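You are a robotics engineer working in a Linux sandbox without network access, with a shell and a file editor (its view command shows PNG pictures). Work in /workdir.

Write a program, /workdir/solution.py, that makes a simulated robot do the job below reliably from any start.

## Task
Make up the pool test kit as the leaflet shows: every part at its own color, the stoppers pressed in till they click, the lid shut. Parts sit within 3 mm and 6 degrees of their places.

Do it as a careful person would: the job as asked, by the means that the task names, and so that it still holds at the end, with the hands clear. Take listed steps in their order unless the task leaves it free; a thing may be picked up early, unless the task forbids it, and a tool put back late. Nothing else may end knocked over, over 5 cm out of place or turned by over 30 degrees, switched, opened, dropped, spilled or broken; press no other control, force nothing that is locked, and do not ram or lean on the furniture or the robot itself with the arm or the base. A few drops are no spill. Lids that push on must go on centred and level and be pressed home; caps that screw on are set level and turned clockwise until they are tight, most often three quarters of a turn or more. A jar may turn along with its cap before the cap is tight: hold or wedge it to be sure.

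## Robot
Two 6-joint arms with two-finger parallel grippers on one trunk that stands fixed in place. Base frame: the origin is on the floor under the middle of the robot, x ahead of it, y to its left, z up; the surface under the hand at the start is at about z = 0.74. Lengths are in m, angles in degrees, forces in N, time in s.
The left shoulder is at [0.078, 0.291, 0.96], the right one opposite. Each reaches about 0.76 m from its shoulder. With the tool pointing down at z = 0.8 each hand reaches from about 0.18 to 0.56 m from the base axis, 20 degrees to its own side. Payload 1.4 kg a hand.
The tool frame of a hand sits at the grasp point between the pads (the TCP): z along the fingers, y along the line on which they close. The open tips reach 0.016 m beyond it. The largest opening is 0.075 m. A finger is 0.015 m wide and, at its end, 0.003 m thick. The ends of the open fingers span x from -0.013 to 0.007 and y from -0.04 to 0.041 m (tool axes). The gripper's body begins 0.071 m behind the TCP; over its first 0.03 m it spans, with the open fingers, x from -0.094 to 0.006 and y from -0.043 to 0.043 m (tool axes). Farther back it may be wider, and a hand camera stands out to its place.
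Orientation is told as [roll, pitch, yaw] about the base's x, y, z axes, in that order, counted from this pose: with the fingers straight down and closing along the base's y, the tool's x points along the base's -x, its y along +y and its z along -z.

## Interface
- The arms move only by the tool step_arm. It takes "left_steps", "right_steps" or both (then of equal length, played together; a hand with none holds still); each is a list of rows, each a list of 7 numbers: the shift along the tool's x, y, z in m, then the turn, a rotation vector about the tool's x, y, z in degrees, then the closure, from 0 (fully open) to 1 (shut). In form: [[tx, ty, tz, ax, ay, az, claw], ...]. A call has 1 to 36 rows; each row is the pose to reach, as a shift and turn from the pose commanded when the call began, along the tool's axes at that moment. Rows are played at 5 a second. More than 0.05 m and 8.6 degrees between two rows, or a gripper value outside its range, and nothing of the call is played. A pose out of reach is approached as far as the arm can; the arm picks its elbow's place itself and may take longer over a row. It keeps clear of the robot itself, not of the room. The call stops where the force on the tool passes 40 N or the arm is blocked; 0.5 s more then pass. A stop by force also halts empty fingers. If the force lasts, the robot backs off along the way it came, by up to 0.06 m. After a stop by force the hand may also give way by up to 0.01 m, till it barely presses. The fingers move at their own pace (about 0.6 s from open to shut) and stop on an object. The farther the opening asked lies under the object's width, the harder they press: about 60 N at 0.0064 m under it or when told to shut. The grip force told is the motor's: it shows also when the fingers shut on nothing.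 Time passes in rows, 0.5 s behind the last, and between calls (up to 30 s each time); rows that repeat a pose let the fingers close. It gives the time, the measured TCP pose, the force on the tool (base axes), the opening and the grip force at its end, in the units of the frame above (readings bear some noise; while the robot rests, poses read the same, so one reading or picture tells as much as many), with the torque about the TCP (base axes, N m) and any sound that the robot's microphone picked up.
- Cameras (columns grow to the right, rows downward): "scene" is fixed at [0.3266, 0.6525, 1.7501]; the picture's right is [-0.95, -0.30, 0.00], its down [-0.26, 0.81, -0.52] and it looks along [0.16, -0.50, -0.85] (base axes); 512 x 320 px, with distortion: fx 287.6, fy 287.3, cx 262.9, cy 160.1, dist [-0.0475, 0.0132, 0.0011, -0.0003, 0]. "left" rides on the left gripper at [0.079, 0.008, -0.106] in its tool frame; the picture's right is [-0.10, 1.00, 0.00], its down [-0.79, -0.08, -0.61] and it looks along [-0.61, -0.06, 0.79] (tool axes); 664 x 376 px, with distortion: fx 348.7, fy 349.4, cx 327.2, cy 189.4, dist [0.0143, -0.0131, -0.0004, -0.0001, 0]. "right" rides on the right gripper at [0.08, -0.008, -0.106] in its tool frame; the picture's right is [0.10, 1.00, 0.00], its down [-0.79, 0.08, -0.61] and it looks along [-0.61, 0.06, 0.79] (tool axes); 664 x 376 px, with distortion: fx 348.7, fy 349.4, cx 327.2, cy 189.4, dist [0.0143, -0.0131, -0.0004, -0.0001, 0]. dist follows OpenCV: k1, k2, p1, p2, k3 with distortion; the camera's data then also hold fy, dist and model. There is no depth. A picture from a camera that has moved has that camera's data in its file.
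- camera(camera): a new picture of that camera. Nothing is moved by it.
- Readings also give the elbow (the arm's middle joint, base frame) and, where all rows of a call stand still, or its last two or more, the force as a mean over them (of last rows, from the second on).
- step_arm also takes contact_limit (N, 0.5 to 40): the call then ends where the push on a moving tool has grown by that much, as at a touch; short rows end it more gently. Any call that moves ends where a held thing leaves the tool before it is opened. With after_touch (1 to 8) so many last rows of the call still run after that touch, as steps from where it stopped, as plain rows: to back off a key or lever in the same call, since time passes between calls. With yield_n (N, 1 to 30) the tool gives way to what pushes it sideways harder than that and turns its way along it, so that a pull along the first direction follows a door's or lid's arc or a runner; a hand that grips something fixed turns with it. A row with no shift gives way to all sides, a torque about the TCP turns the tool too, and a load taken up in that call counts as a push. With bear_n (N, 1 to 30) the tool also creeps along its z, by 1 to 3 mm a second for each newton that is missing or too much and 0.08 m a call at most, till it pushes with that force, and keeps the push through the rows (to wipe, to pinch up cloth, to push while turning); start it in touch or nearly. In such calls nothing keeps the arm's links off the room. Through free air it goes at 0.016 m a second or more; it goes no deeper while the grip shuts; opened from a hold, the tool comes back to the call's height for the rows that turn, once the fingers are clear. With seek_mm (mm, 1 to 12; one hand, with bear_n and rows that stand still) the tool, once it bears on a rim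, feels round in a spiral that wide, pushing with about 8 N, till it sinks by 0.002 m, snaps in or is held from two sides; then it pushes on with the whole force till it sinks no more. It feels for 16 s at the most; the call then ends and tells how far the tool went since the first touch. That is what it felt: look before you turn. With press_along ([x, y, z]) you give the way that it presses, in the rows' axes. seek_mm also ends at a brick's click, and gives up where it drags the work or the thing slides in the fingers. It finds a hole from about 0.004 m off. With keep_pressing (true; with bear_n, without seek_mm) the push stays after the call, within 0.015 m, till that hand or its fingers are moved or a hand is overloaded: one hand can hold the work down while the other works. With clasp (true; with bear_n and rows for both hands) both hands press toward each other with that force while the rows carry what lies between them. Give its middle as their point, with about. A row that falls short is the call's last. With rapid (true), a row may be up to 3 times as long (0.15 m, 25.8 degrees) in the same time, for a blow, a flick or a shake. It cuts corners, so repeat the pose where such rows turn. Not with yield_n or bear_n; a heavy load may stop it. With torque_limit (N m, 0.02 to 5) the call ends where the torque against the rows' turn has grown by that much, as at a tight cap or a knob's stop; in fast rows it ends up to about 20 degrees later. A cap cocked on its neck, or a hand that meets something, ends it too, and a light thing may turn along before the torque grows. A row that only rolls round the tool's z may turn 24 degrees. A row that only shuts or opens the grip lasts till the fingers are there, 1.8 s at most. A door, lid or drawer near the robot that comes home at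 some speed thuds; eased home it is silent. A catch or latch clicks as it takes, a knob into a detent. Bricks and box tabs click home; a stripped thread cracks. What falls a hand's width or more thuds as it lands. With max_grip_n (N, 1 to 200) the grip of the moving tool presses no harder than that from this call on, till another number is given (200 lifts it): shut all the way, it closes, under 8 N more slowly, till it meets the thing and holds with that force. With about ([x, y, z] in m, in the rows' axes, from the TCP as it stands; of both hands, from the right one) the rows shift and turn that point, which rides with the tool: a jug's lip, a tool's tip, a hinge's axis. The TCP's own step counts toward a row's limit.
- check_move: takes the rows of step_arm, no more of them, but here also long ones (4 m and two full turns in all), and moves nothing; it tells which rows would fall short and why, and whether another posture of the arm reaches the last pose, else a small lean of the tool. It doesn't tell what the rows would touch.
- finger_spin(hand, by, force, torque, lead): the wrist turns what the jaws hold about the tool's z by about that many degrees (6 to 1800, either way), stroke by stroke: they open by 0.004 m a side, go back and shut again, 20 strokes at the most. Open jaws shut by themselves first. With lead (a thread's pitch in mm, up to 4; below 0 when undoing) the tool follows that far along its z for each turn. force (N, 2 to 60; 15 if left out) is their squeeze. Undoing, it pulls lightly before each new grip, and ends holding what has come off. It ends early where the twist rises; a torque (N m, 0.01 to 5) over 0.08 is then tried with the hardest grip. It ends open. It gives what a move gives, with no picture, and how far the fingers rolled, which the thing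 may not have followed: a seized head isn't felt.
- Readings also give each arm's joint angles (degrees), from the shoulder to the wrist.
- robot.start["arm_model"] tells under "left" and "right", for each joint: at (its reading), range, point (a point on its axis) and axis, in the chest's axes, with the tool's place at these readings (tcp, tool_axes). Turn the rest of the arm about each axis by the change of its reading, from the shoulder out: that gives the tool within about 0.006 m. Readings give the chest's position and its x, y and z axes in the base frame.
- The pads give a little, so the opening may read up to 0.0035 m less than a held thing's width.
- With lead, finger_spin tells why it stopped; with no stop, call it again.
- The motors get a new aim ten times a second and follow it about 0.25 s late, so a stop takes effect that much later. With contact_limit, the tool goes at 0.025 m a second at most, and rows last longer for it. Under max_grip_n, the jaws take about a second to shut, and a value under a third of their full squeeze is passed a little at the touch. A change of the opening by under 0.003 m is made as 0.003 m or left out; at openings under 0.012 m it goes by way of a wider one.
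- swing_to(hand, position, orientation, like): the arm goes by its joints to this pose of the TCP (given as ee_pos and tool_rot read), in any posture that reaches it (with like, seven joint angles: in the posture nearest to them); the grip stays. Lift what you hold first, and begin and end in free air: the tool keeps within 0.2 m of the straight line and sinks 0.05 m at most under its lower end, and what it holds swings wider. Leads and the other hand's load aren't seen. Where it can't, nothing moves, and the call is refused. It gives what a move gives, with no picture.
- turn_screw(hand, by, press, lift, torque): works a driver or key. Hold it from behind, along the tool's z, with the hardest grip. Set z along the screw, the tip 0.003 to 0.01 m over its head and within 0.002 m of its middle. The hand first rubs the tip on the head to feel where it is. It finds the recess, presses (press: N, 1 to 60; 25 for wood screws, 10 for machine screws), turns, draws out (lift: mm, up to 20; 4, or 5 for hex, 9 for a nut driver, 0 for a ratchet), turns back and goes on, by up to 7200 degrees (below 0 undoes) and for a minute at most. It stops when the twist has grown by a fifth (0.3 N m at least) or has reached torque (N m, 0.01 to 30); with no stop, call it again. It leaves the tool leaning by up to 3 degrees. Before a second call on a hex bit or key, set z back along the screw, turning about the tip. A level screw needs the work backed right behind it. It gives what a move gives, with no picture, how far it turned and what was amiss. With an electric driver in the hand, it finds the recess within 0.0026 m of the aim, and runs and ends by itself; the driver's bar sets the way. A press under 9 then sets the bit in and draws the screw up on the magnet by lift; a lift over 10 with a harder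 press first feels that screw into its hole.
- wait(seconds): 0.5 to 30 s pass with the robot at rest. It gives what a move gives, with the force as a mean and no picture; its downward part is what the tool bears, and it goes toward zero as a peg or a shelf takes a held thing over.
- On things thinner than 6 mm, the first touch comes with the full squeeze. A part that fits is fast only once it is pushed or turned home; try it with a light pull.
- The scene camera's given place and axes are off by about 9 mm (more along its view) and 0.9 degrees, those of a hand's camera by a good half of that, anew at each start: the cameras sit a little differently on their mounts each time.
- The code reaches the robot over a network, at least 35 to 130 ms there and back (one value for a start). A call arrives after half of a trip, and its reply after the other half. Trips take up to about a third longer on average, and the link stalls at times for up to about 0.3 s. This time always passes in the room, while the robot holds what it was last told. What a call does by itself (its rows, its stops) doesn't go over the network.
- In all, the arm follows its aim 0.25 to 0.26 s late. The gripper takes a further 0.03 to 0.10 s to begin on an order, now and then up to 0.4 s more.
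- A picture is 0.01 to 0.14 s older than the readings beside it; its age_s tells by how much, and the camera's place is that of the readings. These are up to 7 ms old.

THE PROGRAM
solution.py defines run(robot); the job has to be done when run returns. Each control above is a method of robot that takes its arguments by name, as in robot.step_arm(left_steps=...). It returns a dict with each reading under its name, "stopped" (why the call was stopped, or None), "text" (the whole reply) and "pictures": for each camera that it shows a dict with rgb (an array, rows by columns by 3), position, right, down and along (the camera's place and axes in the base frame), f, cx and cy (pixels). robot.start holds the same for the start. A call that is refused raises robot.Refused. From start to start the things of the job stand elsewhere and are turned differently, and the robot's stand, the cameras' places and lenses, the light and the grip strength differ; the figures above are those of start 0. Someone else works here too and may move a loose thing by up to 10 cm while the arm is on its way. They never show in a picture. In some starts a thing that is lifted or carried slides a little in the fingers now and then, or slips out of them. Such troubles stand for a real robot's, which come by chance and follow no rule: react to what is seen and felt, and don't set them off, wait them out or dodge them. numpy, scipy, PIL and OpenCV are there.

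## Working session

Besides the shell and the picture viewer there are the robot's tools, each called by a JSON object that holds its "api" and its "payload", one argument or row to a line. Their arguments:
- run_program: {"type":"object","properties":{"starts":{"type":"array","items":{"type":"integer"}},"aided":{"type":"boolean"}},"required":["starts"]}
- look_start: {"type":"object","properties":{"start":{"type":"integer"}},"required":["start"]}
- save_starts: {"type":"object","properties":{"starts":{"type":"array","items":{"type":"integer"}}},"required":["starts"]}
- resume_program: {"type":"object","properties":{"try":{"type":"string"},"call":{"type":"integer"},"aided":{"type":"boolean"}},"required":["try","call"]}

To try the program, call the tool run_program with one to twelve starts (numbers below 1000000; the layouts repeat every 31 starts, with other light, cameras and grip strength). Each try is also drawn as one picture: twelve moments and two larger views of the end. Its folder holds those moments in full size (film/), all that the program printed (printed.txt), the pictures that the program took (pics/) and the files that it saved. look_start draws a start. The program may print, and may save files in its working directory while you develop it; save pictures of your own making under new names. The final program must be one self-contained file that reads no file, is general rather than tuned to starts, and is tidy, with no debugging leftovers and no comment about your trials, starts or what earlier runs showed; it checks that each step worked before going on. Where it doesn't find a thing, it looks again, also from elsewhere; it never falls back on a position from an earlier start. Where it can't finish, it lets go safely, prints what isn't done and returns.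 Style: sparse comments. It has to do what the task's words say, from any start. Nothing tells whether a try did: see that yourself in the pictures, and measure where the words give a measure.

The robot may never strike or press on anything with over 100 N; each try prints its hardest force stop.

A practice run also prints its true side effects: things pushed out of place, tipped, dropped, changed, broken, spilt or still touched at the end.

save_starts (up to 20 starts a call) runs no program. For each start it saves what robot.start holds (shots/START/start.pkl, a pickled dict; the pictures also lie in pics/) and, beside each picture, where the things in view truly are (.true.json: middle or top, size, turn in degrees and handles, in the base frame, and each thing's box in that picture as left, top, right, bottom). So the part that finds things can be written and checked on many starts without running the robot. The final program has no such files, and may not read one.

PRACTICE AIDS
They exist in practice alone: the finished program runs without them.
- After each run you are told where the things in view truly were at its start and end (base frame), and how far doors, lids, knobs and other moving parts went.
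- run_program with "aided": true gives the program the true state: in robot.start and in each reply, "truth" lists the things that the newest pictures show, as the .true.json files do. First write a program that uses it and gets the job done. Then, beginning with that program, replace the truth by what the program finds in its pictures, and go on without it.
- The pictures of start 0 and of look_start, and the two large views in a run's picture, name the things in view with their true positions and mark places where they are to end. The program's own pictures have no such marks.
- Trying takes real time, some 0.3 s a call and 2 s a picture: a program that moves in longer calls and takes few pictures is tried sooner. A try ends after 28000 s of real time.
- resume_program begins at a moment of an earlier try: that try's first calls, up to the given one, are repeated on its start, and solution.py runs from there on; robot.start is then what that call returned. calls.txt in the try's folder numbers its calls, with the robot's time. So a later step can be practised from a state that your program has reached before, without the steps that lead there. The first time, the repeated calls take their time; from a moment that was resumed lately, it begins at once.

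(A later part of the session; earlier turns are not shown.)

```bash
cd /workdir && cat src/c_case.py src/d_parts.py
```

```text
# ---------------------------------------------------------------- the case
# Its frame lies on the table under its middle, x toward the hinge.

PLATE, FLOOR, RIM, POCKET_TOP = 0.029, 0.004, 0.0455, 0.023
CASE_HALF = np.array([0.0825, 0.145])
POCKET = np.array([-0.053, 0.0])
HINGE = np.array([0.084, 0.0, 0.0455])
TAB_PINCH, TAB_WIDTH = np.array([-0.18, 0.0, 0.01]), 0.05
LID_LENGTH, LID_DEPTH, LID_OPEN = 0.168, 0.066, rad(110)
PLATE_RGB, CASE_RGB = (212, 217, 230), (45, 70, 140)
# Each well's x, y and its ring's outer radius in mm, and the ring's colour beside PLATE_RGB.
WELLS = {
    'grey': (0, -116, 10.3, (146, 153, 167)), 'teal': (0, -66, 18.65, (82, 161, 173)),
    'purple': (2, -20, 19.35, (132, 98, 187)), 'blue': (2, 26, 19.35, (84, 125, 219)),
    'green': (2, 72, 19.35, (92, 175, 126)), 'pink': (2, 118, 19.35, (245, 160, 202)),
    'white': (51, -116, 24.35, (235, 235, 240)), 'brown': (51, -66, 24.35, (135, 105, 98)),
    'yellow': (54, -20, 19.35, (240, 210, 100)), 'black': (54, 26, 19.35, (80, 80, 88)),
    'orange': (54, 72, 19.35, (235, 147, 103)), 'red': (54, 118, 19.35, (205, 92, 100))}


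def well_centre(name, z=PLATE):
    return np.array([WELLS[name][0] * MM, WELLS[name][1] * MM, z])


def make_case_outline():
    outline = Outline()
    for name, (_, _, radius, rgb) in WELLS.items():
        if name != 'white':
            outline.circle(well_centre(name), radius * MM, log_colour(PLATE_RGB) - log_colour(rgb))
    return outline.array()


CASE_OUTLINE = make_case_outline()


def lid_frame(case, angle):
    """At the hinge, with x running back from the lid's free edge and z out through its top."""
    return case @ pose(turn([0, angle, 0]), HINGE)


def lid_solids(case, angle):
    lid, half = lid_frame(case, angle), CASE_HALF[1]
    return [solid(lid, (-LID_LENGTH, -half, LID_DEPTH - 0.004), (0, half, LID_DEPTH)),
            solid(lid, (-LID_LENGTH, -half, 0), (0, 0.004 - half, LID_DEPTH)),
            solid(lid, (-LID_LENGTH, half - 0.004, 0), (0, half, LID_DEPTH)),
            solid(lid, (-LID_LENGTH, -half, 0), (0.004 - LID_LENGTH, half, LID_DEPTH)),
            solid(lid, (-0.006, -half, 0), (0, half, LID_DEPTH)),
            solid(lid, (-LID_LENGTH - 0.02, -0.025, -0.004), (-LID_LENGTH, 0.025, 0.013))]


def wall_solids(case):
    x, y = CASE_HALF
    return [solid(case, (-x, -y, 0), (0.003 - x, y, RIM)), solid(case, (x - 0.003, -y, 0), (x, y, RIM)),
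            solid(case, (-x, -y, 0), (x, 0.003 - y, RIM)), solid(case, (-x, y - 0.003, 0), (x, y, RIM))]


def case_box(case):
    return solid(case, (*-CASE_HALF, 0), (*CASE_HALF, RIM))


def case_solids(case):
    x, y = CASE_HALF
    return wall_solids(case) + [solid(case, (-0.026, -y, 0), (x, y, PLATE)),
                                solid(case, (-0.073, -0.062, 0), (-0.033, 0.062, POCKET_TOP))]


def fit_case(picture, prior, spread, solids=(), ladders=((5, 3, 2, 1.5),)):
    def outline_at(frame):
        return CASE_OUTLINE[unhidden(picture.eye, apply(frame, CASE_OUTLINE[:, 0]), [*solids, *wall_solids(frame)])]
    return best_fit(Fit(picture, prior, spread, outline_at, known_step, None, reaches) for reaches in ladders)


def annulus(inner, outer, cell):
    size = int(outer / cell) + 2
    radius = np.hypot(*np.mgrid[-size:size + 1, -size:size + 1]) * cell
    kernel = np.clip((radius - inner) / cell + 0.5, 0, 1) * np.clip((outer - radius) / cell + 0.5, 0, 1)
    return (kernel / kernel.sum()).astype(np.float32)


def ring_candidates(picture, cell=0.002):
    """Places on the plate's plane that look like a coloured ring: well, place (complex) and score."""
    xs, ys = np.arange(0.15, 0.8, cell), np.arange(-0.4, 0.5, cell)
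    pixels = picture.project(np.stack(np.broadcast_arrays(xs[:, None], ys[None], TABLE + PLATE), -1))
    seen = ((pixels > 0) & (pixels < picture.size)).all(-1)
    flat = log_colour(picture.colours(pixels)) * seen[..., None]
    scores = dict.fromkeys(('teal', 'purple', 'blue', 'green', 'pink', 'yellow', 'orange', 'red'), 0)
    for scale in (0.88, 1, 1.13):
        hole, ring, around = (cv2.filter2D(flat, -1, annulus(a * scale * MM, b * scale * MM, cell))
                              for a, b in ((-9, 11), (14.5, 18), (20.5, 24)))
        tint = ring - around - (ring - around).mean(2, keepdims=True)
        dark = np.clip((around - hole).mean(2) / 0.7, 0, 1) * seen
        strength = (tint ** 2).sum(2)
        for name in scores:
            wanted = log_colour(WELLS[name][3]) - log_colour(PLATE_RGB)
            wanted -= wanted.mean()
            match = tint @ unit(wanted)
            match = (match - np.sqrt(np.maximum(strength - match ** 2, 0))) / np.linalg.norm(wanted)
            scores[name] = np.maximum(scores[name], np.minimum(match, 1) * dark).astype(np.float32)
    found = []
    for name, score in scores.items():
        for _ in range(4):
            i, j = np.unravel_index(score.argmax(), score.shape)
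            if score[i, j] > 0.15:
                found.append((name, xs[i] + 1j * ys[j], score[i, j]))
            cv2.circle(score, (int(j), int(i)), 11, 0, -1)
    return found


def find_case(picture):
    """Looks for the case anywhere in the picture; gives a Fit or None."""
    found = ring_candidates(picture)
    if len(found) < 4:
        return None
    wells = np.array([well_centre(name) for name, _, _ in found])
    model = wells @ [1, 1j, 0]
    seen, score = np.array([f[1] for f in found]), np.array([f[2] for f in found])
    best, chosen = 0, np.zeros(0)
    for a, b in itertools.combinations(range(len(found)), 2):
        factor = (seen[a] - seen[b]) / (model[a] - model[b] or 1e-9)
        if 0.75 < abs(factor) < 1.3 and abs(np.angle(factor)) < 1.2:
            miss = abs(seen[a] + factor * (model - model[a]) - seen)
            total = (score * (1 - miss / 0.018))[miss < 0.009].sum()
            if total > best:
                best, chosen = total, miss < 0.009
    if chosen.sum() < 4:
        return None
    factor, origin = np.polyfit(model[chosen], seen[chosen], 1)
    guess = standing(origin.real, origin.imag, np.angle(factor))
    pixels = picture.project(np.c_[seen.real, seen.imag, 0 * score + TABLE + PLATE][chosen])
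    spread = np.r_[[0.03] * 3, [0.08] * 3]
    change = least_squares(lambda v: np.r_[
        (picture.project(apply(guess @ step(v), wells[chosen])) - pixels).ravel(), v / spread], np.zeros(6)).x
    fit = fit_case(picture, guess @ step(change), spread)
    return fit if fit.hits > 70 and fit.share > 0.55 else None


# ---------------------------------------------------------------- the parts

# Each paint's log red and log blue over green, and its usual log brightness, with the plate as white.
PAINTS = {
    'black': (0.04, -0.03, 3.85), 'blue': (-0.43, 0.55, 5.0), 'brown': (0.4, -0.38, 4.6),
    'green': (-0.72, -0.53, 4.9), 'orange': (0.64, -0.85, 5.25), 'pink': (0.56, 0.19, 5.25),
    'purple': (0.39, 0.66, 4.95), 'red': (1.05, -0.1, 5.15), 'yellow': (0.19, -1.25, 5.25),
    'teal': (-0.79, -0.02, 4.9), 'grey': (0.04, -0.04, 4.75), 'white': (0.03, -0.04, 5.25),
    'tab': (-0.25, 0.4, 4.8), 'clear': (-0.01, -0.03, 5.25),
    'glaring red': (0.42, 0.0, 5.6), 'glaring yellow': (0.05, -0.4, 5.8)}


def paling(paint):
    """What the light's sheen on a flat face does to a paint."""
    return np.array([-0.45 * PAINTS[paint][0], -0.45 * PAINTS[paint][1], 0.15])


def likeness(logs, paint):
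    paint = np.asarray(paint, np.float32)
    u, v = logs[..., 0] - logs[..., 1], logs[..., 2] - logs[..., 1]
    depth = np.hypot(paint[..., 0], paint[..., 1])
    share = np.clip((u * paint[..., 0] + v * paint[..., 1]) / depth ** 2, 0.6, 1.12)
    tint = ((u - share * paint[..., 0]) ** 2 + (v - share * paint[..., 1]) ** 2) / (0.06 + 0.06 * depth) ** 2
    brightest = np.maximum(np.maximum(logs[..., 0], logs[..., 1]), logs[..., 2])
    light = np.maximum(abs(brightest - paint[..., 2]) - 0.4 - np.minimum(depth, 0.7) / 2, 0) / 0.2
    return np.exp(-0.5 * (tint + light ** 2))


def edge_rating(inside, outside, contrast, paints):
    telling = np.clip(np.hypot(paints[..., 0], paints[..., 1]) / 0.4, 0.2, 0.9)
    return likeness(inside, paints) * (1 - telling * likeness(outside, paints)) * contrast / (contrast + 0.15)


def paint_edge(logs, centres, paints):
    """Rates steps at which an edge's own paint gives way to anything else."""
    contrast = np.linalg.norm(logs[:, centres + 3] - logs[:, centres - 3], axis=2)
    return edge_rating(logs[:, centres - 6], logs[:, centres + 6], contrast, paints[:, None])


class Part:
    """A loose part; its frame lies in the middle of its underside, z up."""

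    round, stands, clicks, snug = True, True, False, False
    foot, squeeze, weight, most_lean = 0.0, 60, 0.1, rad(4.5)
    skews, glares, slips = (), (False,), ()
    # How far above its seat it may be let go, and the cost of that.
    drops = ((0.0, 0), (0.011, 2.5))

    def __init__(self, name):
        self.name, self.pose = name, None
        self.lost, self.sought, self.sunk, self.placed = True, False, False, False
        self.host = self.seat = None
        self.faint = 0.08 * (name in ('white', 'tube', 'black', 'block', 'stirrer'))

    def stances(self, spacing=10):
        """The ways it can rest on the table."""
        yaws = rad(np.arange(0, 360, spacing))
        upright = [standing(0, 0, yaw, self.foot) for yaw in ([0] if self.round else yaws)]
        lying = [standing(0, 0, yaw, self.half[1]) @ pose(turn([roll, 0, 0])) @ shift(z=-self.height / 2)
                 for yaw in yaws for roll in rad([90, 60] if self.clicks else [90] if self.round else [90, -90])]
        return upright, lying + [standing(0, 0, 0, self.height) @ pose(turn([np.pi, 0, 0]))] * self.clicks


class Turned(Part):
    """A round part made of sections: bottom, top, bottom radius and top radius in mm, and paint."""

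    def __init__(self, name, sections, holds, weight=0.1, squeeze=60):
        super().__init__(name)
        self.weight, self.squeeze = weight, squeeze
        self.holds = [(0, (0, 0, height * MM), width * MM, cost) for height, width, cost in holds]
        self.sections = [(*np.array(section[:4]) * MM, section[4]) for section in sections]
        self.height = self.sections[-1][1]
        self.half = np.full(2, max(section[2] for section in self.sections))
        painted = [s for s in self.sections if s[4] not in (None, 'clear') and s[1] - s[0] > 0.005]
        self.probes = [(0.6 * (s[2] + s[3]) / 2 * np.array([x, y, 0]) + (s[0] + s[1]) / 2 * UP, s[4])
                       for s in painted for x, y in ((1, 0), (0, 1), (-1, 0), (0, -1))]

    def solids(self, frame):
        return [solid(frame, (-r0, -r0, z0), (r0, r0, z1), True) for z0, z1, r0, _, _ in self.sections]

    def spheres(self):
        return np.array([(0, 0, z, r0) for z0, z1, r0, _, _ in self.sections
                         for z in np.arange(max(z0, r0), min(z1, self.height - 0.6 * r0), 0.6 * r0)]
                        + [(0, 0, self.height / 2, self.half[0])])

    def outline(self, eye, spacing, glare):
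        outline, distance, bearing = Outline(), np.hypot(*eye[:2]) + 1e-6, np.arctan2(eye[1], eye[0])

        def ring(angles):
            return np.c_[np.cos(bearing + angles), np.sin(bearing + angles), 0 * angles]

        for k, (z0, z1, r0, r1, paint) in enumerate(self.sections):
            if paint is None:
                continue
            slope = (r1 - r0) / (z1 - z0)
            limit = np.arccos(np.clip((r0 + slope * (eye[2] - z0)) / distance, -1, 1))
            if 0.3 < limit < 2.8:
                for out in ring(np.array([limit, -limit])):
                    outline.line(r0 * out + z0 * UP, r1 * out + z1 * UP, out, PAINTS[paint], spacing)
            count = int(2 * np.pi * r0 / spacing / 1.5)
            angles = (np.arange(count) + 0.5) / count * 2 * np.pi - np.pi
            for z, radius, way, beside in ((z0, r0, -1, k - 1), (z1, r1, 1, k + 1)):
                other = self.sections[beside] if 0 <= beside < len(self.sections) else None
                joined = other is not None and other[2 + (way < 0)] > radius - 0.0015
                if way * (eye[2] - z) > 0 and not joined:
                    out = ring(angles[abs(angles) > limit + 0.1])
                    outline.add(radius * out + z * UP, np.cross(UP, out), out, PAINTS[paint] + glare * paling(paint))
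                elif not (joined and (other[4] == paint or paint == 'clear')):
                    out = ring(angles[abs(angles) < limit - 0.25])
                    outline.add(radius * out + z * UP, np.cross(UP, out), way * UP, PAINTS[paint])
        rows = outline.array()
        wider = [solid(np.eye(4), (-s[2], -s[2], s[0]), (s[2], s[2], s[1]), True) for s in self.sections]
        shown = np.ones(len(rows), bool)
        for piece, section in zip(wider, self.sections):
            narrower = np.hypot(*rows[:, 0, :2].T) < section[2] - 0.002
            beyond = (rows[:, 0, 2] - section[0]) * (eye[2] - section[0]) < 1e-9
            shown &= ~(narrower & beyond) | unhidden(eye, rows[:, 0], [piece])
        return rows[shown]


def rectangle(outline, middle, first, second, paint, spacing, sides=(0, 1, 2, 3)):
    """Adds sides of the rectangle middle ± first ± second, in the order +first, -first, +second, -second."""
    middle, first, second = (np.array(v, float) * MM for v in (middle, first, second))
    for side in sides:
        out, along = [(first, second), (-first, second), (second, first), (-second, first)][side]
        outline.line(middle + out - along, middle + out + along, unit(out), PAINTS[paint], spacing)


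def box_edges(outline, eye, half, height, paint, spacing):
    """Adds the edges of a box that stand out against what lies behind it."""
    half, middle = np.r_[half, height / 2], height / 2 * UP
    for a, b in ((0, 1), (0, 2), (1, 2)):
        for sa, sb in itertools.product((1, -1), repeat=2):
            first, second, along = sa * np.eye(3)[a], sb * np.eye(3)[b], np.eye(3)[3 - a - b] * half
            if ((eye - middle) @ first > half[a]) != ((eye - middle) @ second > half[b]):
                point = middle + (first + second) * half
                outline.line(point - along, point + along, unit(first + second), PAINTS[paint], spacing)


class Slide(Part):
    round, foot, height, half = False, 0.006, 0.088, np.array([0.011, 0.002])
    stands, snug = False, True
    drops = (0.006, 0), (0.014, 1), (0.022, 2), (0.03, 3.5)
    holds = [(yaw, (0, 0, 0.08), 0.004, 0) for yaw in (0, 180)] + [
        (yaw + angle, (0, 0, 0.08), 0.022, 1 + abs(angle) / 8) for yaw in (90, -90) for angle in (0, 16, -16, 30, -30)]

    def __init__(self, paint):
        super().__init__(f'{paint} slide')
        self.paint = paint
        self.probes = [(np.array([x, 0, z]), paint) for x in (-0.008, 0, 0.008) for z in (0.034, 0.074)]

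    def solids(self, frame):
        return [solid(frame, (*-self.half, 0), (*self.half, self.height))]

    def spheres(self):
        radius = max(self.half[1], 0.005)
        return np.array([(x, 0, z, radius) for x in np.linspace(radius - self.half[0], self.half[0] - radius, 7)
< truncated lines 294-329 >
...         rectangle(outline, (x, 14 * y, 73), (27, 0, 0), (0, 0, 7), paint, spacing,
                          (0, 1, 3, 2)[:4 - (top and not glare)])
            if top:
                rectangle(outline, (x, 12 * y, 80), (27, 0, 0), (0, 2 * y, 0), 'glaring ' * glare + paint, spacing,
                          (0, 1, 3, 2)[:4 - side])
        return outline.array()


class Rack(Part):
    """The stand, known by the stirrer and the slides that are still in it."""

    round, height, half = False, 0.025, np.array([0.076, 0.021])

    def __init__(self, parts):
        super().__init__('rack')
        self.members = {parts[name]: shift(x, 0, parts[name].foot)
                        for name, x in (('stirrer', 0.05), ('red slide', 0), ('yellow slide', -0.05))}

    @property
    def probes(self):
        return [(apply(place, point), paint) for part, place in self.members.items() for point, paint in part.probes]

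    solids = Slide.solids

    def outline(self, eye, spacing, glare):
        rows = np.concatenate([part.outline(eye - place[:3, 3], spacing, glare) + np.outer([1, 0, 0, 0], place[:3, 3])
                               for part, place in self.members.items()])
        return rows[rows[:, 0, 2] > self.height + 0.002]


def bottle(name):
    return Turned(name, [(0, 5.2, 13, 13, None), (5.2, 49, 13.2, 13.2, name), (49, 58.3, 13, 10.4, None),
                         (58.3, 71, 10.4, 10.4, name), (71, 83, 10.4, 8.45, name), (83, 85, 8.45, 7.2, name)],
                  [(42, 26, 0), (66, 21, 2.5)], 0.4, 40)


def large_bottle(name):
    if name == 'white':
        body = [(0, 1, 17, 18, name), (1, 64, 18, 18, name), (64, 67, 18, 16, name), (67, 70.7, 16, 12.8, None)]
    else:
        body = [(0, 7, 18, 18, None), (7, 61.4, 18, 18, name), (61.4, 70.7, 18, 12.8, None)]
    return Turned(name, body + [(70.7, 83, 12.8, 12.8, name), (83, 94, 12.8, 10.9, name), (94, 96, 10.9, 9.3, name)],
                  [(49, 36, 0), (78, 26, 2.5)], 1.05, 40)


def stopper(paint):
    radius = 12.9 if paint == 'teal' else 12
    part = Turned(f'{paint} stopper', [(0, 7.5, radius - 4, radius - 4, paint), (7.5, 20.8, radius, radius, paint),
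                                       (20.8, 22, radius, radius - 1.2, paint)], [(20, 2 * radius, 0), (23, 2 * radius, 0.8)])
    part.clicks, part.snug, part.drops, part.most_lean, part.glares = True, True, ((0.0, 0),), rad(12), (False, True)
    return part


def make_parts():
    """All parts, in the leaflet's order."""
    stirrer = Turned('stirrer', [(0, 65, 3.8, 3.8, 'grey'), (65, 70, 3.8, 6.8, 'grey'), (70, 91, 6.8, 6.8, 'grey')], [(82, 14, 0)])
    stirrer.foot, stirrer.stands, stirrer.snug = 0.006, False, True
    stirrer.drops, stirrer.most_lean = ((0.0, 0),), rad(2.4)
    tube = Turned('tube', [(0, 51.5, 12.5, 12.5, 'clear'), (51.5, 65.3, 12.6, 12.6, 'teal'), (65.3, 75, 12.5, 12.5, 'clear'),
                           (75, 76, 12.3, 12.3, 'white')], [(64, 25, 0)], squeeze=40)
    parts = [*map(bottle, ('yellow', 'black', 'orange', 'red')), *map(large_bottle, ('white', 'brown')),
             *map(bottle, ('purple', 'blue', 'green', 'pink')), stirrer, tube, stopper('teal'), Block(),
             Slide('yellow'), Slide('red'), stopper('yellow'), stopper('red')]
    parts = {part.name: part for part in parts}
    for name, part in parts.items():
        well = {'stirrer': 'grey', 'tube': 'teal'}.get(name, name)
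        if well in WELLS:
            part.seat, part.depth = shift(*well_centre(well, FLOOR)), PLATE - FLOOR
    block = parts['block']
    block.seat, block.depth = standing(*POCKET, rad(-90), FLOOR), POCKET_TOP - FLOOR
    for name, host, x, z in (('teal stopper', 'tube', 0, 68), ('yellow slide', 'block', 14.5, 8),
                             ('red slide', 'block', -14.5, 8), ('yellow stopper', 'block', 40, 72),
                             ('red stopper', 'block', -40, 72)):
        part = parts[name]
        part.host, part.seat, part.depth = parts[host], shift(x * MM, 0, z * MM), parts[host].height - z * MM
        part.depth -= 0.0015 * part.clicks
    return parts


def visible_outline(part, frame, picture, solids, spacing=0.002, glare=False):
    outline = part.outline(apply(inv(frame), picture.eye), spacing, glare)
    return outline[unhidden(picture.eye, apply(frame, outline[:, 0]), solids)]


def fit_part(picture, part, prior, spread, solids=(), ladders=WIDE_AND_NARROW, hidden=None):
    slack = np.hypot(0.3, 0.2 * MM * picture.focal[0] / np.linalg.norm(picture.eye - prior[:3, 3]))
    return best_fit(Fit(picture, prior, spread, lambda frame: visible_outline(part, frame, picture, solids, glare=glare),
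                        paint_edge, hidden, reaches, slack) for reaches in ladders for glare in part.glares)


def fit_along(picture, part, prior, spread, solids, hidden=None):
    """Stripes also fit when they are shifted along themselves, so other places are tried. Gives the fit and the slip."""
    best, chosen = fit_part(picture, part, prior, spread, solids, hidden=hidden), np.eye(4)
    least = 1.4 * best.hits * best.share + 5
    for slip in part.slips if best.share < 0.72 else ():
        fit = fit_part(picture, part, prior @ slip, spread, solids, hidden=hidden)
        if fit.share > 0.55 and fit.hits * fit.share > least:
            best, chosen, least = fit, slip, fit.hits * fit.share
    return best, chosen


def view_quality(picture, part, frame, solids):
    points = apply(frame, np.array([point for point, _ in part.probes]))
    shown = picture.shows(picture.project(points))
    if not shown.any():
        return 0.0
    shown &= unhidden(picture.eye, points, solids)
    return shown.mean() ** 2 * min(0.3 / np.linalg.norm(picture.eye - points[0]), 1.2) ** 2


def edge_scores(picture, part, frame, moves, solids):
    """How well the part's edges show for each of these small moves, and how much this picture counts."""
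    outline = visible_outline(part, frame, picture, solids, 0.005)
    points = apply(frame, outline[:, 0])
    pixels = picture.project(points)
    out = picture.project(points + 1e-3 * outline[:, 2] @ frame[:3, :3].T) - pixels
    normals = unit((picture.project(points + 1e-3 * outline[:, 1] @ frame[:3, :3].T) - pixels)[:, ::-1] * [-1, 1])
    usable = picture.shows(pixels)
    if usable.sum() < 6:
        return np.zeros(len(moves)), 0.0
    distance = np.linalg.norm(picture.eye - frame[:3, 3])
    reach = np.clip(0.002 * picture.focal[0] / distance, 1.5, 5)
    across = (normals * np.sign((normals * out).sum(1, keepdims=True)) * reach)[usable]
    pixels = picture.project(points[usable] + moves[:, None])
    inside, outside = (log_colour(picture.colours(pixels + sign * across)) for sign in (-1, 1))
    rating = edge_rating(inside, outside, np.linalg.norm(outside - inside, axis=-1), outline[usable, 3])
    return rating.mean(1), usable.mean() ** 2 * min(0.3 / distance, 1.5) ** 2


def edge_grain(picture):
    """At each pixel the edge's doubled direction, as long as the edge is strong for its surroundings."""
    gy, gx = np.gradient(cv2.GaussianBlur(log_colour(picture.rgb), (0, 0), 0.8), axis=(0, 1))
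    strength = np.sqrt((gx * gx + gy * gy).sum(2, keepdims=True)) + 1e-6
    grain = cv2.GaussianBlur(np.dstack([(gx * gx - gy * gy).sum(2), 2 * (gx * gy).sum(2)]) / strength, (0, 0), 1.2)
    return grain / (cv2.GaussianBlur(strength, (0, 0), 10)[..., None] + 0.008)


class Search:
    """Finds parts in a stretch of the table from several pictures."""

    CELL = 0.004

    def __init__(self, pictures, low, high, screens):
        self.pictures, self.screens = pictures, screens
        self.xs, self.ys = (np.arange(a, b, self.CELL) for a, b in zip(low, high))
        self.levels, self.votes = {}, {}

    def cells(self, height):
        return np.stack(np.broadcast_arrays(self.xs[:, None], self.ys, TABLE + height), -1)

    def level(self, height):
        """For each picture: the cells at this height that it shows, their colours and their weights."""
        if height not in self.levels:
            cells = self.cells(height).reshape(-1, 3)
            self.levels[height] = []
            for picture in self.pictures:
                pixels = picture.project(cells)
                shown = np.flatnonzero(picture.shows(pixels))
                shown = shown[unhidden(picture.eye, cells[shown], self.screens)]
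                weight = np.minimum(0.3 / np.linalg.norm(cells[shown] - picture.eye, axis=1), 1) ** 2
                self.levels[height].append((shown.astype(np.int32), picture.colours(pixels[shown]).astype(np.float16),
                                            weight.astype(np.float16)))
        return self.levels[height]

    def vote(self, paint, height):
        key = paint, 0.013 * round(height / 0.013)
        if key not in self.votes:
            total, weights = np.zeros((2, len(self.xs) * len(self.ys)), np.float32)
            for shown, colours, weight in self.level(key[1]):
                total[shown] += weight * likeness(log_colour(colours), PAINTS[paint])
                weights[shown] += weight
            self.votes[key] = (total / (weights + 0.15)).reshape(len(self.xs), -1)
        return self.votes[key]

    def paint_votes(self, part, stance):
        total = 0
        for point, paint in part.probes:
            x, y, z = apply(stance, point)
            votes = self.vote(paint, z)
            total = total + cv2.warpAffine(votes, np.array([[1, 0, -y / self.CELL], [0, 1, -x / self.CELL]]),
                                           votes.shape[::-1])
        return total / len(part.probes)

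    def shape_votes(self, part):
        """How well the flanks and rims of an upright round part stand out from the clutter, at each cell."""
        flanks = [(z, np.interp(z, (z0, z1), (r0, r1))) for z0, z1, r0, r1, paint in part.sections if paint
                  for z in np.arange(z0 + 0.005, z1, 0.012)]
        rims = [(0, part.sections[0][2]), part.sections[-3][::2][:2], (part.height, -part.sections[-1][3])]
        total, weights = np.zeros((2, len(self.xs) * len(self.ys)), np.float32)
        for picture, (shown, _, weight) in zip(self.pictures, self.level(0.039)):
            cells, grain = self.cells(0.0).reshape(-1, 3)[shown], edge_grain(picture)
            nearer = unit((picture.eye - cells) * [1, 1, 0])
            x, y = unit(picture.project(cells + part.height * UP) - picture.project(cells)).T

            def upright(edges, way):
                ratings = [sample(grain, picture.project(cells + z * UP + radius * way)) for z, radius in edges]
                return np.clip((np.array(ratings) * np.c_[y * y - x * x, -2 * x * y]).sum(-1), -0.6, 0.6).mean(0)

            if len(shown):
                sides = np.minimum(*(upright(flanks, np.cross(sign * UP, nearer)) for sign in (1, -1)))
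                total[shown] += weight * (sides - 0.5 * upright(rims, nearer) + 0.1)
                weights[shown] += weight
        return np.maximum(total / (weights + 0.15), 0).reshape(len(self.xs), -1)

    def guesses(self, part, stances, count, taken, by_shape):
        maps = np.array([self.paint_votes(part, stance) for stance in stances])
        if by_shape:
            maps = np.sqrt(maps) * self.shape_votes(part)
        best, which = np.max(maps, 0), np.argmax(maps, 0)
        best = best - 0.7 * cv2.GaussianBlur(best, (0, 0), 0.03 / self.CELL)
        best[clearance(self.cells(0.02)[..., None, :], 0.0, taken) < 0.004] = 0
        for _ in range(count):
            i, j = np.unravel_index(best.argmax(), best.shape)
            if best[i, j] > 0.05:
                yield shift(self.xs[i], self.ys[j], TABLE) @ stances[which[i, j]]
            cv2.circle(best, (int(j), int(i)), 5, 0, -1)

    def settle(self, part, frame, turning):
        """Moves a guess to where the part's edges show best; gives the score and the pose."""
        middle = apply(frame, part.height / 2 * UP)
        pictures = sorted(self.pictures, key=lambda picture: -view_quality(picture, part, frame, self.screens))[:6]
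        for span, swing in ((0.006, 0), (0.003, 5)):
            moves = np.array([(x, y, 0) for x in np.linspace(-span, span, 5) for y in np.linspace(-span, span, 5)])
            results = []
            for angle in rad([0, swing, -swing] if swing and turning else [0]):
                turned = shift(*middle) @ standing(0, 0, angle, 0) @ shift(*-middle) @ frame
                scores, weights = zip(*(edge_scores(p, part, turned, moves, self.screens) for p in pictures))
                scores = np.dot(weights, scores) / (sum(weights) + 0.1)
                results.append((scores.max(), shift(*moves[scores.argmax()]) @ turned))
            score, frame = max(results, key=lambda result: result[0])
        return score, frame

    def confirm(self, part, frame):
        """The share of the part's edges that the best pictures show, and the pose that they agree on."""
        qualities = np.array([view_quality(picture, part, frame, self.screens) for picture in self.pictures])
        total, information, pull = 0, np.diag(np.r_[[0.01] * 3, [0.1] * 3] ** -2), np.zeros(6)
        for k in np.argsort(-qualities)[:4]:
            if qualities[k] > 0:
                fit = fit_part(self.pictures[k], part, frame, np.r_[[0.004] * 3, [0.03] * 3], self.screens, [(10, 5, 2.5)])
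                total += qualities[k] * fit.share
                weight = fit.share ** 2 * inv(inv(fit.information) + covariance(sigmas(3, 1.1)))
                information, pull = information + weight, pull + weight @ six_of(inv(frame) @ fit.pose)
        moved = frame @ step(np.linalg.solve(information, pull)) @ inv(frame)
        middle = apply(frame, part.height / 2 * UP)
        change = standing(*apply(moved, middle)[:2], yaw_of(moved), 0) @ shift(*-middle[:2])
        return total / (np.sort(qualities)[-4:].sum() + 0.05), change @ frame

    def find(self, part, taken, lying=False):
        """The likeliest poses of the part outside the taken solids, each with its share of edges found."""
        by_shape = part.name == 'white' and not lying
        count = 5 if by_shape else 30 if part.name in ('white', 'stirrer') else 8
        guesses = self.guesses(part, part.stances()[lying], count, taken, by_shape)
        if lying and part.clicks:
            guesses = [shift(*apply(guess, part.height / 2 * UP)[:2], TABLE) @ stance
                       for guess in itertools.islice(guesses, 3) for stance in part.stances(20)[1]]
        settled = sorted((self.settle(part, guess, lying or not part.round) for guess in guesses), key=lambda r: -r[0])
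        results = []
        for score, frame in settled:
            if score > 0.4 * settled[0][0] and len(results) < 5 and all(
                    np.linalg.norm(frame[:3, 3] - other[:3, 3]) > 0.012 for _, other in results):
                results.append(self.confirm(part, frame))
        return sorted(results, key=lambda result: -result[0])
```

```bash
cd /workdir && sed -n 155,200p src/d_parts.py; cat src/e_space.py src/f_arm.py
```

```text
    def spheres(self):
        radius = max(self.half[1], 0.005)
        return np.array([(x, 0, z, radius) for x in np.linspace(radius - self.half[0], self.half[0] - radius, 7)
                         for z in np.linspace(radius, self.height - radius, 6)])

    def outline(self, eye, spacing, glare):
        outline = Outline()
        box_edges(outline, eye, self.half, self.height, self.paint, spacing)
        return outline.array()


class Tab(Slide):
    """The only part of the clear lid that shows well."""

    height, half = 0.004, np.array([0.0095, 0.025])
    place = shift(-0.1755, 0, 0.008)


class Block(Slide):
    """The clear comparator block, its yellow end toward +x."""

    foot, height, half, weight = 0.0, 0.08, np.array([0.056, 0.014]), 2.2
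    stands, snug, drops = True, False, ((0.0, 0),)
    skews, glares = [(0, 0, yaw) for yaw in (12, -12, 24, -24, 36, -36)] + [(14, 0, 0), (-14, 0, 0)], (False, True)
    slips = [shift(x * MM) for x in (10, -10, 20, -20, 30, -30)]
    holds = [(yaw, (x, 0, z), 0.028, abs(x) / 0.015 + cost) for yaw in (0, 180) for z, cost in ((0.05, 0), (0.068, 3))
             for x in (0, -0.02, 0.02, -0.04, 0.04)]

    def __init__(self):
        Part.__init__(self, 'block')
        self.probes = [(np.array([sign * x, y, 0.078]), paint) for sign, paint in ((1, 'yellow'), (-1, 'red'))
                       for x in (0.008, 0.022, 0.036, 0.05) for y in (-0.0125, 0.0125)]

    def outline(self, eye, spacing, glare):
        outline = Outline()
        for (x, paint), y in itertools.product(((29, 'yellow'), (-29, 'red')), (1, -1)):
            side, top = y * eye[1] > self.half[1], eye[2] > self.height
            if side:
                rectangle(outline, (x, 14 * y, 73), (27, 0, 0), (0, 0, 7), paint, spacing,
                          (0, 1, 3, 2)[:4 - (top and not glare)])
            if top:
                rectangle(outline, (x, 12 * y, 80), (27, 0, 0), (0, 2 * y, 0), 'glaring ' * glare + paint, spacing,
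                          (0, 1, 3, 2)[:4 - side])
        return outline.array()


# ---------------------------------------------------------------- keeping clear of things

THINGS_TOP = 0.105


def table_solid(height=0.0):
    return solid(shift(z=TABLE), (0.1, -2, -0.2), (2, 2, height))


CROSSBAR = solid(np.eye(4), (-0.3, -0.43, 0.8), (0.162, 0.43, 0.852))
KEEP_OUT = [solid(np.eye(4), (-0.3, -0.437, 0.794), (0.169, 0.437, 0.856))] + [
    solid(shift(*shoulder(side)), (-0.037, -0.057, -0.11), (0.077, 0.057, 0.005), True) for side in (1, -1)]
LINK_RADII = np.array([0.045, 0.035, 0.035, 0.035, 0.046, 0.04, 0.035, 0.035])


def link_points(arm, joints):
    """Points along the forearm and the wrist."""
    places = apply(arm.base, forward(arm.side, arm.true_joints(joints))[1])
    shares = np.array([[0, 1, 0, 0, 0], [0, 0.6, 0.4, 0, 0], [0, 0.4, 0.6, 0, 0], [0, 0.2, 0.8, 0, 0], [0, 0, 1, 0, 0],
                       [0, 0, 0.5, 0.5, 0], [0, 0, 0, 1, 0], [0, 0, 0, 0, 1]])
    return shares @ places


def arm_solids(arm, joints):
    hand = apply(arm.tool(joints), np.array([[0, 0, -0.01], [-0.06, 0, -0.07], [0.07, 0, -0.11]]))
    return [solid(shift(*point), [-0.052] * 3, [0.052] * 3, True) for point in [*link_points(arm, joints), *hand]]


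def gap_to(arm, joints, spheres, solids):
    """The least gap that the arm and the spheres on its tool leave, for each row of joint readings."""
    points = np.concatenate([apply(arm.tool(joints), spheres[:, :3]), link_points(arm, joints)], -2)
    return clearance(points, np.r_[spheres[:, 3], LINK_RADII], solids)


def gap_to_body(arm, joints, hand):
    """The robot keeps off its own body by its readings."""
    tools, places = forward(arm.side, joints)
    points = np.concatenate([apply(tools, hand[:, :3]), places[..., 2:, :]], -2)
    return clearance(points, np.r_[hand[:, 3], 0.05, 0.04, 0.04], KEEP_OUT)


def room_for(arm, joints, opening, solids):
    hand = hand_spheres(round(opening, 3))
    return np.minimum(gap_to(arm, joints, hand, solids), gap_to_body(arm, joints, hand))


def travel(start, end):
    return np.linalg.norm((end - start) * [1, 1, 0.8, 0.5, 0.5, 0.3], axis=-1)


def strain(joints):
    """A cost for postures in which the arm is hard to steer."""
    margin = np.degrees(joint_margin(joints))
    stretch = np.nan_to_num(-np.degrees(joints[..., 2]))
    return np.where(margin > 2, np.maximum(0, 8 - margin) / 4 + (np.maximum(0, stretch - 30) / 15) ** 2, np.inf)


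def tucked(arm, heading, radius=0.22, height=1.02, tilt=rad(10)):
    place = shoulder(arm.side) + [radius * np.cos(heading), radius * np.sin(heading), height - 0.96]
    return arm.joints_for(pose(tool_axes(heading, tilt), place))


def home(arm):
    return tucked(arm, rad(25) * arm.side)


def route(arm, goal, groups, random):
    """Waypoints that take the arm to `goal` with room to spare from each group of solids."""
    def rooms(path):
        return np.array([gap_to_body(arm, path, arm.hand())] + [gap_to(arm, path, arm.spheres(), solids) for solids in groups])

    def stopovers(joints):
        tool = arm.tool(joints)
        inward = -np.array([np.cos(joints[0]), np.sin(joints[0]), 0])
        moved = [shift(*(back * inward + rise * UP)) @ tool
                 for back in (0, 0.05, 0.13) for rise in (0, 0.04, 0.1, 0.17) if back or rise]
        others = [*arm.joints_for(np.array(moved)), tucked(arm, joints[0]), tucked(arm, joints[0], 0.26, 1.1)]
        return [joints] + [q for q in others if joint_margin(q) > 0]

    legs = {}

    def is_free(start, end):
        key = start.tobytes() + end.tobytes()
        if key not in legs:
            path = np.linspace(start, end, 3 + int(travel(start, end) / 0.05))
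            needed = np.minimum(ends[:, :1] + 0.04 * travel(arm.joints, path), ends[:, 1:] + 0.04 * travel(path, goal))
            legs[key] = np.all(rooms(path) > np.minimum(needed - 0.002, 0.018))
        return legs[key]

    def detour():
        """Grows random branches from both ends till they meet."""
        trees = [[(end, q) for q in stopovers(end) if is_free(end, q)] or [(end,)] for end in (arm.joints, goal)]
        for k in range(1500):
            mine, others = trees[k % 2], trees[1 - k % 2]
            branch = mine[random.integers(len(mine))]
            tip = branch[-1] + random.normal(0, random.choice([0.06, 0.15, 0.3]), 6)
            if strain(tip) < np.inf and is_free(branch[-1], tip):
                mine.append((*branch, tip))
                other = min(others, key=lambda other: travel(other[-1], tip))
                if is_free(tip, other[-1]):
                    return (*mine[-1], *other[::-1])[::1 - 2 * (k % 2)]
        raise Trouble('no free way for the arm')

    ends = rooms(np.array([arm.joints, goal]))
    ways = [(arm.joints, a, b, goal) for a in stopovers(arm.joints) for b in stopovers(goal)]
    for way in sorted(ways, key=lambda way: sum(map(travel, way, way[1:]))):
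        if is_free(*way[:2]) and is_free(*way[2:]) and is_free(*way[1:3]):
            return [end for start, end in zip(way, way[1:]) if end is not start]
    way, waypoints = detour(), []
    while len(way) > 1:
        way = way[max(k for k in range(1, len(way)) if k == 1 or is_free(way[0], way[k])):]
        waypoints.append(way[0])
    return waypoints


# ---------------------------------------------------------------- the arms

# The error model's terms and how large they may be: the stand's height and lean and the joints' sag,
# shared by both arms; then for each arm its joints' zeros, its camera's mount and its own mount.
SAG = rad([0.05, 0.07, 0.41, 0.95])
SHARED_SPREAD = np.r_[0.01, rad([1, 1, 0.03, 0.1, 0.15, 0.3])]
ARM_SPREAD = np.r_[[rad(2)] * 6, [0.006] * 3, [rad(0.6)] * 3, [0.001] * 3, [rad(0.1)] * 3]
JOINT_PLAY = rad([0.12, 0.04, 0.04, 0.05, 0.08, 0.08])
# How far each joint stays behind its command: always, and for each N m that gravity puts on it.
FRICTION, LOAD_FRICTION = rad([0.14, 0.07, 0.19, 0.14, 0.2, 0.18]), rad([0, 0.03, 0, 0.075, 0, 0])
STIFFNESS = np.array([80, 80, 80, 15, 15, 15])
CHANCE_MISS = sigmas(3, 0.6)


def in_steps(poses, stride, swing=rad(4)):
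    """Short steps along the straight lines through the poses, with a rest at the end."""
    steps = []
    for start, end in zip(poses, poses[1:]):
        change = six_of(inv(start) @ end)
        count = int(max(np.linalg.norm(change[:3]) / stride, np.linalg.norm(change[3:]) / swing)) + 1
        steps += [start @ step(change * (k + 1) / count) for k in range(count)]
    return steps + steps[-1:]


class Arm:
    def __init__(self, robot, name):
        self.robot, self.name = robot, name
        self.side = 1 if name == 'left' else -1
        self.read(robot.start)
        data = robot.start['pictures'][name]
        axes = Rotation.from_matrix(np.c_[data['right'], data['down'], data['along']]).as_matrix()
        self.given_lens = inv(forward(self.side, self.joints)[0]) @ pose(axes, data['position'])
        self.set_errors(np.zeros(len(SHARED_SPREAD)), np.zeros(len(ARM_SPREAD)))
        self.claw, self.aim = 1 - self.gap / WIDEST, self.reading()
        self.balance = np.ones(3, np.float32)
        self.load, self.weight, self.way_out, self.sounds = np.zeros((0, 4)), 0.0, [], ''
        self.shunned, self.case_seen = [], None

    def set_errors(self, shared, own):
        chest, mount = shift(z=0.96), shift(*shoulder(self.side))
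        self.base = chest @ step([0, 0, *shared[:3], 0]) @ inv(chest) @ mount @ step(own[12:]) @ inv(mount)
        self.sag = np.r_[0, SAG + shared[3:], 0]
        self.zeros = own[:6]
        self.lens = self.given_lens @ step(own[6:12])

    def read(self, reply):
        def value(key):
            return np.array(reply[f'{self.name}_{key}'], float)
        a = value('joint angles')
        told = rad([-self.side * a[0], a[1], a[3] - 90, a[4], self.side * (a[5] - 90), -self.side * a[6]])
        roll, pitch, yaw = rad(value('tool_rot'))
        solved = inverse(self.side, pose(tool_axes(yaw, -pitch, roll), value('ee_pos')))
        self.joints = (told + solved) / 2 if np.all(abs(solved - told) < rad(0.5)) else told
        self.gap, self.grip, self.force = float(value('finger_gap')), float(value('grip_force')), value('contact_force')
        self.reply = reply

    def true_joints(self, joints):
        return joints + self.zeros + self.sag * gravity_torques(self.side, joints)

    def tool(self, joints=None):
        """Where the tool truly is at these readings."""
        return self.base @ forward(self.side, self.true_joints(self.joints if joints is None else joints))[0]

    def joints_for(self, tool):
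        joints = inverse(self.side, inv(self.base) @ tool) - self.zeros
        return joints - self.sag * gravity_torques(self.side, joints)

    def reading(self):
        return forward(self.side, self.joints)[0]

    def hand(self):
        return hand_spheres(round(max(self.gap, (1 - self.claw) * WIDEST), 3))

    def spheres(self):
        return np.r_[self.hand(), self.load]

    def send(self, aims, **options):
        """Commands these poses, which are told as the readings are, one a row."""
        aims = in_steps([self.aim, *aims], 0.048, rad(8.3))[:-1]
        for first in range(0, len(aims), 36):
            rows = [six_of(inv(self.aim) @ aim) for aim in aims[first:first + 36]]
            rows = [[*map(float, row[:3]), *map(float, np.degrees(row[3:])), float(self.claw)] for row in rows]
            try:
                self.read(self.robot.step_arm(**{f'{self.name}_steps': rows}, **options))
            except self.robot.Refused as reason:
                self.aim = self.reading()
                raise Trouble(f'a move was refused: {reason}') from None
            self.sounds += str(self.reply.get('heard') or '')
            self.aim = aims[first + len(rows) - 1]
            short = any('out of reach' in key for key in self.reply)
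            if self.reply['stopped'] or short and np.linalg.norm((self.aim - self.reading())[:3, 3]) > 0.006:
                self.aim = self.reading()
                self.shunned.append(self.tool())
                raise Trouble(f'the {self.name} arm was stopped: {self.reply["stopped"] or "out of reach"}')

    def play(self, path, touching=False, **options):
        """Runs through joint readings, aiming ahead of them by what friction and the load will take."""
        path, leads = np.array(path), [0]
        bands = FRICTION + LOAD_FRICTION * abs(gravity_torques(self.side, path))
        for change, band in zip(np.diff([self.joints, *path], axis=0), bands):
            leads.append(np.clip(leads[-1] + 5 * change, -band, band))
        tools = forward(self.side, path)[0]
        levers = (forward(self.side, path[:, None] + 1e-5 * np.eye(6))[0][..., 2, 3] - tools[:, 2, 3:]) / 1e-5
        self.send(forward(self.side, path + leads[1:] + self.weight * levers / STIFFNESS)[0], **options)
        if len(path) > 3 and not touching:
            self.aim = self.aim @ step(0.25 * np.clip(six_of(inv(tools[-1]) @ self.reading()), -CHANCE_MISS, CHANCE_MISS))

    def between(self, start, end, stride=0.04, swing=rad(7)):
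        """Readings from start to end, the last steps shorter."""
        tools = forward(self.side, np.linspace(start, end, 9))[0]
        steps = [six_of(inv(a) @ b) for a, b in zip(tools, tools[1:])]
        count = 8 * max(max(np.linalg.norm(s[:3]) / stride, np.linalg.norm(s[3:]) / swing) for s in steps)
        if count <= 1:
            return [end]
        weights = np.r_[0.5, np.ones(int(np.ceil(count - 1))), 0.5]
        return list(start + (np.cumsum(weights) / weights.sum())[:, None] * (end - start))

    def follow(self, waypoints, **options):
        path, last = [], self.joints
        for joints in waypoints:
            path += self.between(last, joints) + [joints]
            last = joints
        if path:
            self.play(path, **options)

    def glide(self, tools, stride=0.015, **options):
        """Goes through true tool poses in straight lines."""
        joints = self.joints_for(np.array(in_steps([self.tool(), *tools], stride)))
        if not np.isfinite(joints).all():
            raise Trouble(f'out of the {self.name} arm\'s reach')
        self.play(joints, **options)

    def miss(self, tool, point=np.zeros(3)):
        """How far this point of the tool is from where it should be."""
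        return apply(tool, point) - apply(self.tool(), point)

    def settle(self, tool, tolerance, point=np.zeros(3), tries=3):
        """Corrects for what was left of the last move."""
        extra = np.zeros(3)
        for _ in range(tries):
            if np.linalg.norm(self.miss(tool, point) * [1, 1, 0.5]) > tolerance:
                self.glide([shift(*extra) @ tool])
                extra += 0.6 * self.miss(tool, point)

    def ease(self):
        """Ends a push by aiming at where the tool is."""
        self.send(in_steps([self.aim, self.reading()], 0.015))

    def set_gap(self, gap, **options):
        self.claw = float(np.clip(1 - gap / WIDEST, 0, 1))
        self.send([self.aim] * 2, **options)

    def look(self):
        self.read(self.robot.wait(seconds=0.7))
        return Picture(self.robot.camera(camera=self.name)['pictures'][self.name], self)


def fit_fingers(pictures):
    """The tool's pose as its own camera sees the wide open fingers, and its covariance."""
    gap = max(picture.gap for picture in pictures)
    pictures = [picture for picture in pictures if picture.gap > gap - 0.0005]
    blend = copy.copy(pictures[0])
    blend.rgb = np.percentile([p.rgb for p in pictures], 75, axis=0).astype(np.uint8)
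    gap, outline, brighter = np.mean([p.gap for p in pictures]), Outline(), (0.7, 0.7, 0.7)
    for sign in (1, -1):
        corners = [(FINGER_FRONT + (FINGER_TIP - z) / 100, sign * (gap / 2 + finger_cut(z)[1]), z) for z in (0.015, -0.0113, -0.04)]
        for start, end in zip(corners, corners[1:]):
            outline.line(start, end, (0, sign, 0), brighter, 0.001)
        outline.add([(FINGER_FRONT, sign * (gap / 2 + y), FINGER_TIP) for y in (0.001, 0.0013, 0.0016)], (0, 1, 0), UP, brighter)
    fit = best_fit(Fit(blend, blend.tool @ shift(x, y), ARM_SPREAD[6:12], lambda _: outline.array(), known_step,
                       np.zeros_like(blend.hand), (30, 15, 7, 3, 2, 1.5), 0.2)
                   for x, y in itertools.product((0, 0.005, -0.005), repeat=2))
    debug(' fingers', fit.hits, fit.tried, fit.swell)
    return inv(blend.camera) @ fit.pose, inv(fit.information) + covariance(sigmas(0.3, 0.15))


def calibrate(arms, sightings, case, fingers):
    """Fits the arms' errors and the case's pose to (picture, camera in the case, information) sightings."""
    spread = np.r_[0.1, 0.1, 1, SHARED_SPREAD, ARM_SPREAD, ARM_SPREAD]
    edge = 3 + len(SHARED_SPREAD)

    def use(x):
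        for arm, own in zip(arms, x[edge:].reshape(2, -1)):
            arm.set_errors(x[3:edge], own)
        return standing(case[0, 3] + x[0], case[1, 3] + x[1], yaw_of(case) + x[2])

    whiten = []
    for picture, camera, information in sightings:
        seen = play_covariance(picture, case) + inv(information)
        whiten.append(inv(np.linalg.cholesky(seen)))

    def misses(x):
        frame, rows = use(x), [x / spread]
        for arm in arms:
            mine = [k for k, sighting in enumerate(sightings) if sighting[0].arm is arm]
            if mine:
                cameras = arm.tool(np.array([sightings[k][0].joints for k in mine])) @ arm.lens
                rows += [whiten[k] @ six_of(inv(frame) @ camera @ inv(sightings[k][1]))
                         for k, camera in zip(mine, cameras)]
            tool, doubt = fingers[arm]
            rows.append(np.linalg.solve(np.linalg.cholesky(doubt), six_of(arm.lens @ tool)))
        return np.concatenate(rows)

    result = least_squares(misses, np.zeros(len(spread)), x_scale=spread, loss='soft_l1', f_scale=2.5, max_nfev=25)
    return use(result.x), result


def play_covariance(picture, frame):
    """How the joints' play makes a thing at `frame` seem to move, in the thing's own axes."""
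    arm = picture.arm
    tools = arm.tool(picture.joints + np.r_[np.zeros((1, 6)), np.diag(JOINT_PLAY)])
    moves = np.array([six_of(inv(frame) @ tool @ inv(tools[0]) @ frame) for tool in tools[1:]])
    return moves.T @ moves + np.diag(np.r_[[0.0004] * 3, [rad(0.03)] * 3] ** 2)
```

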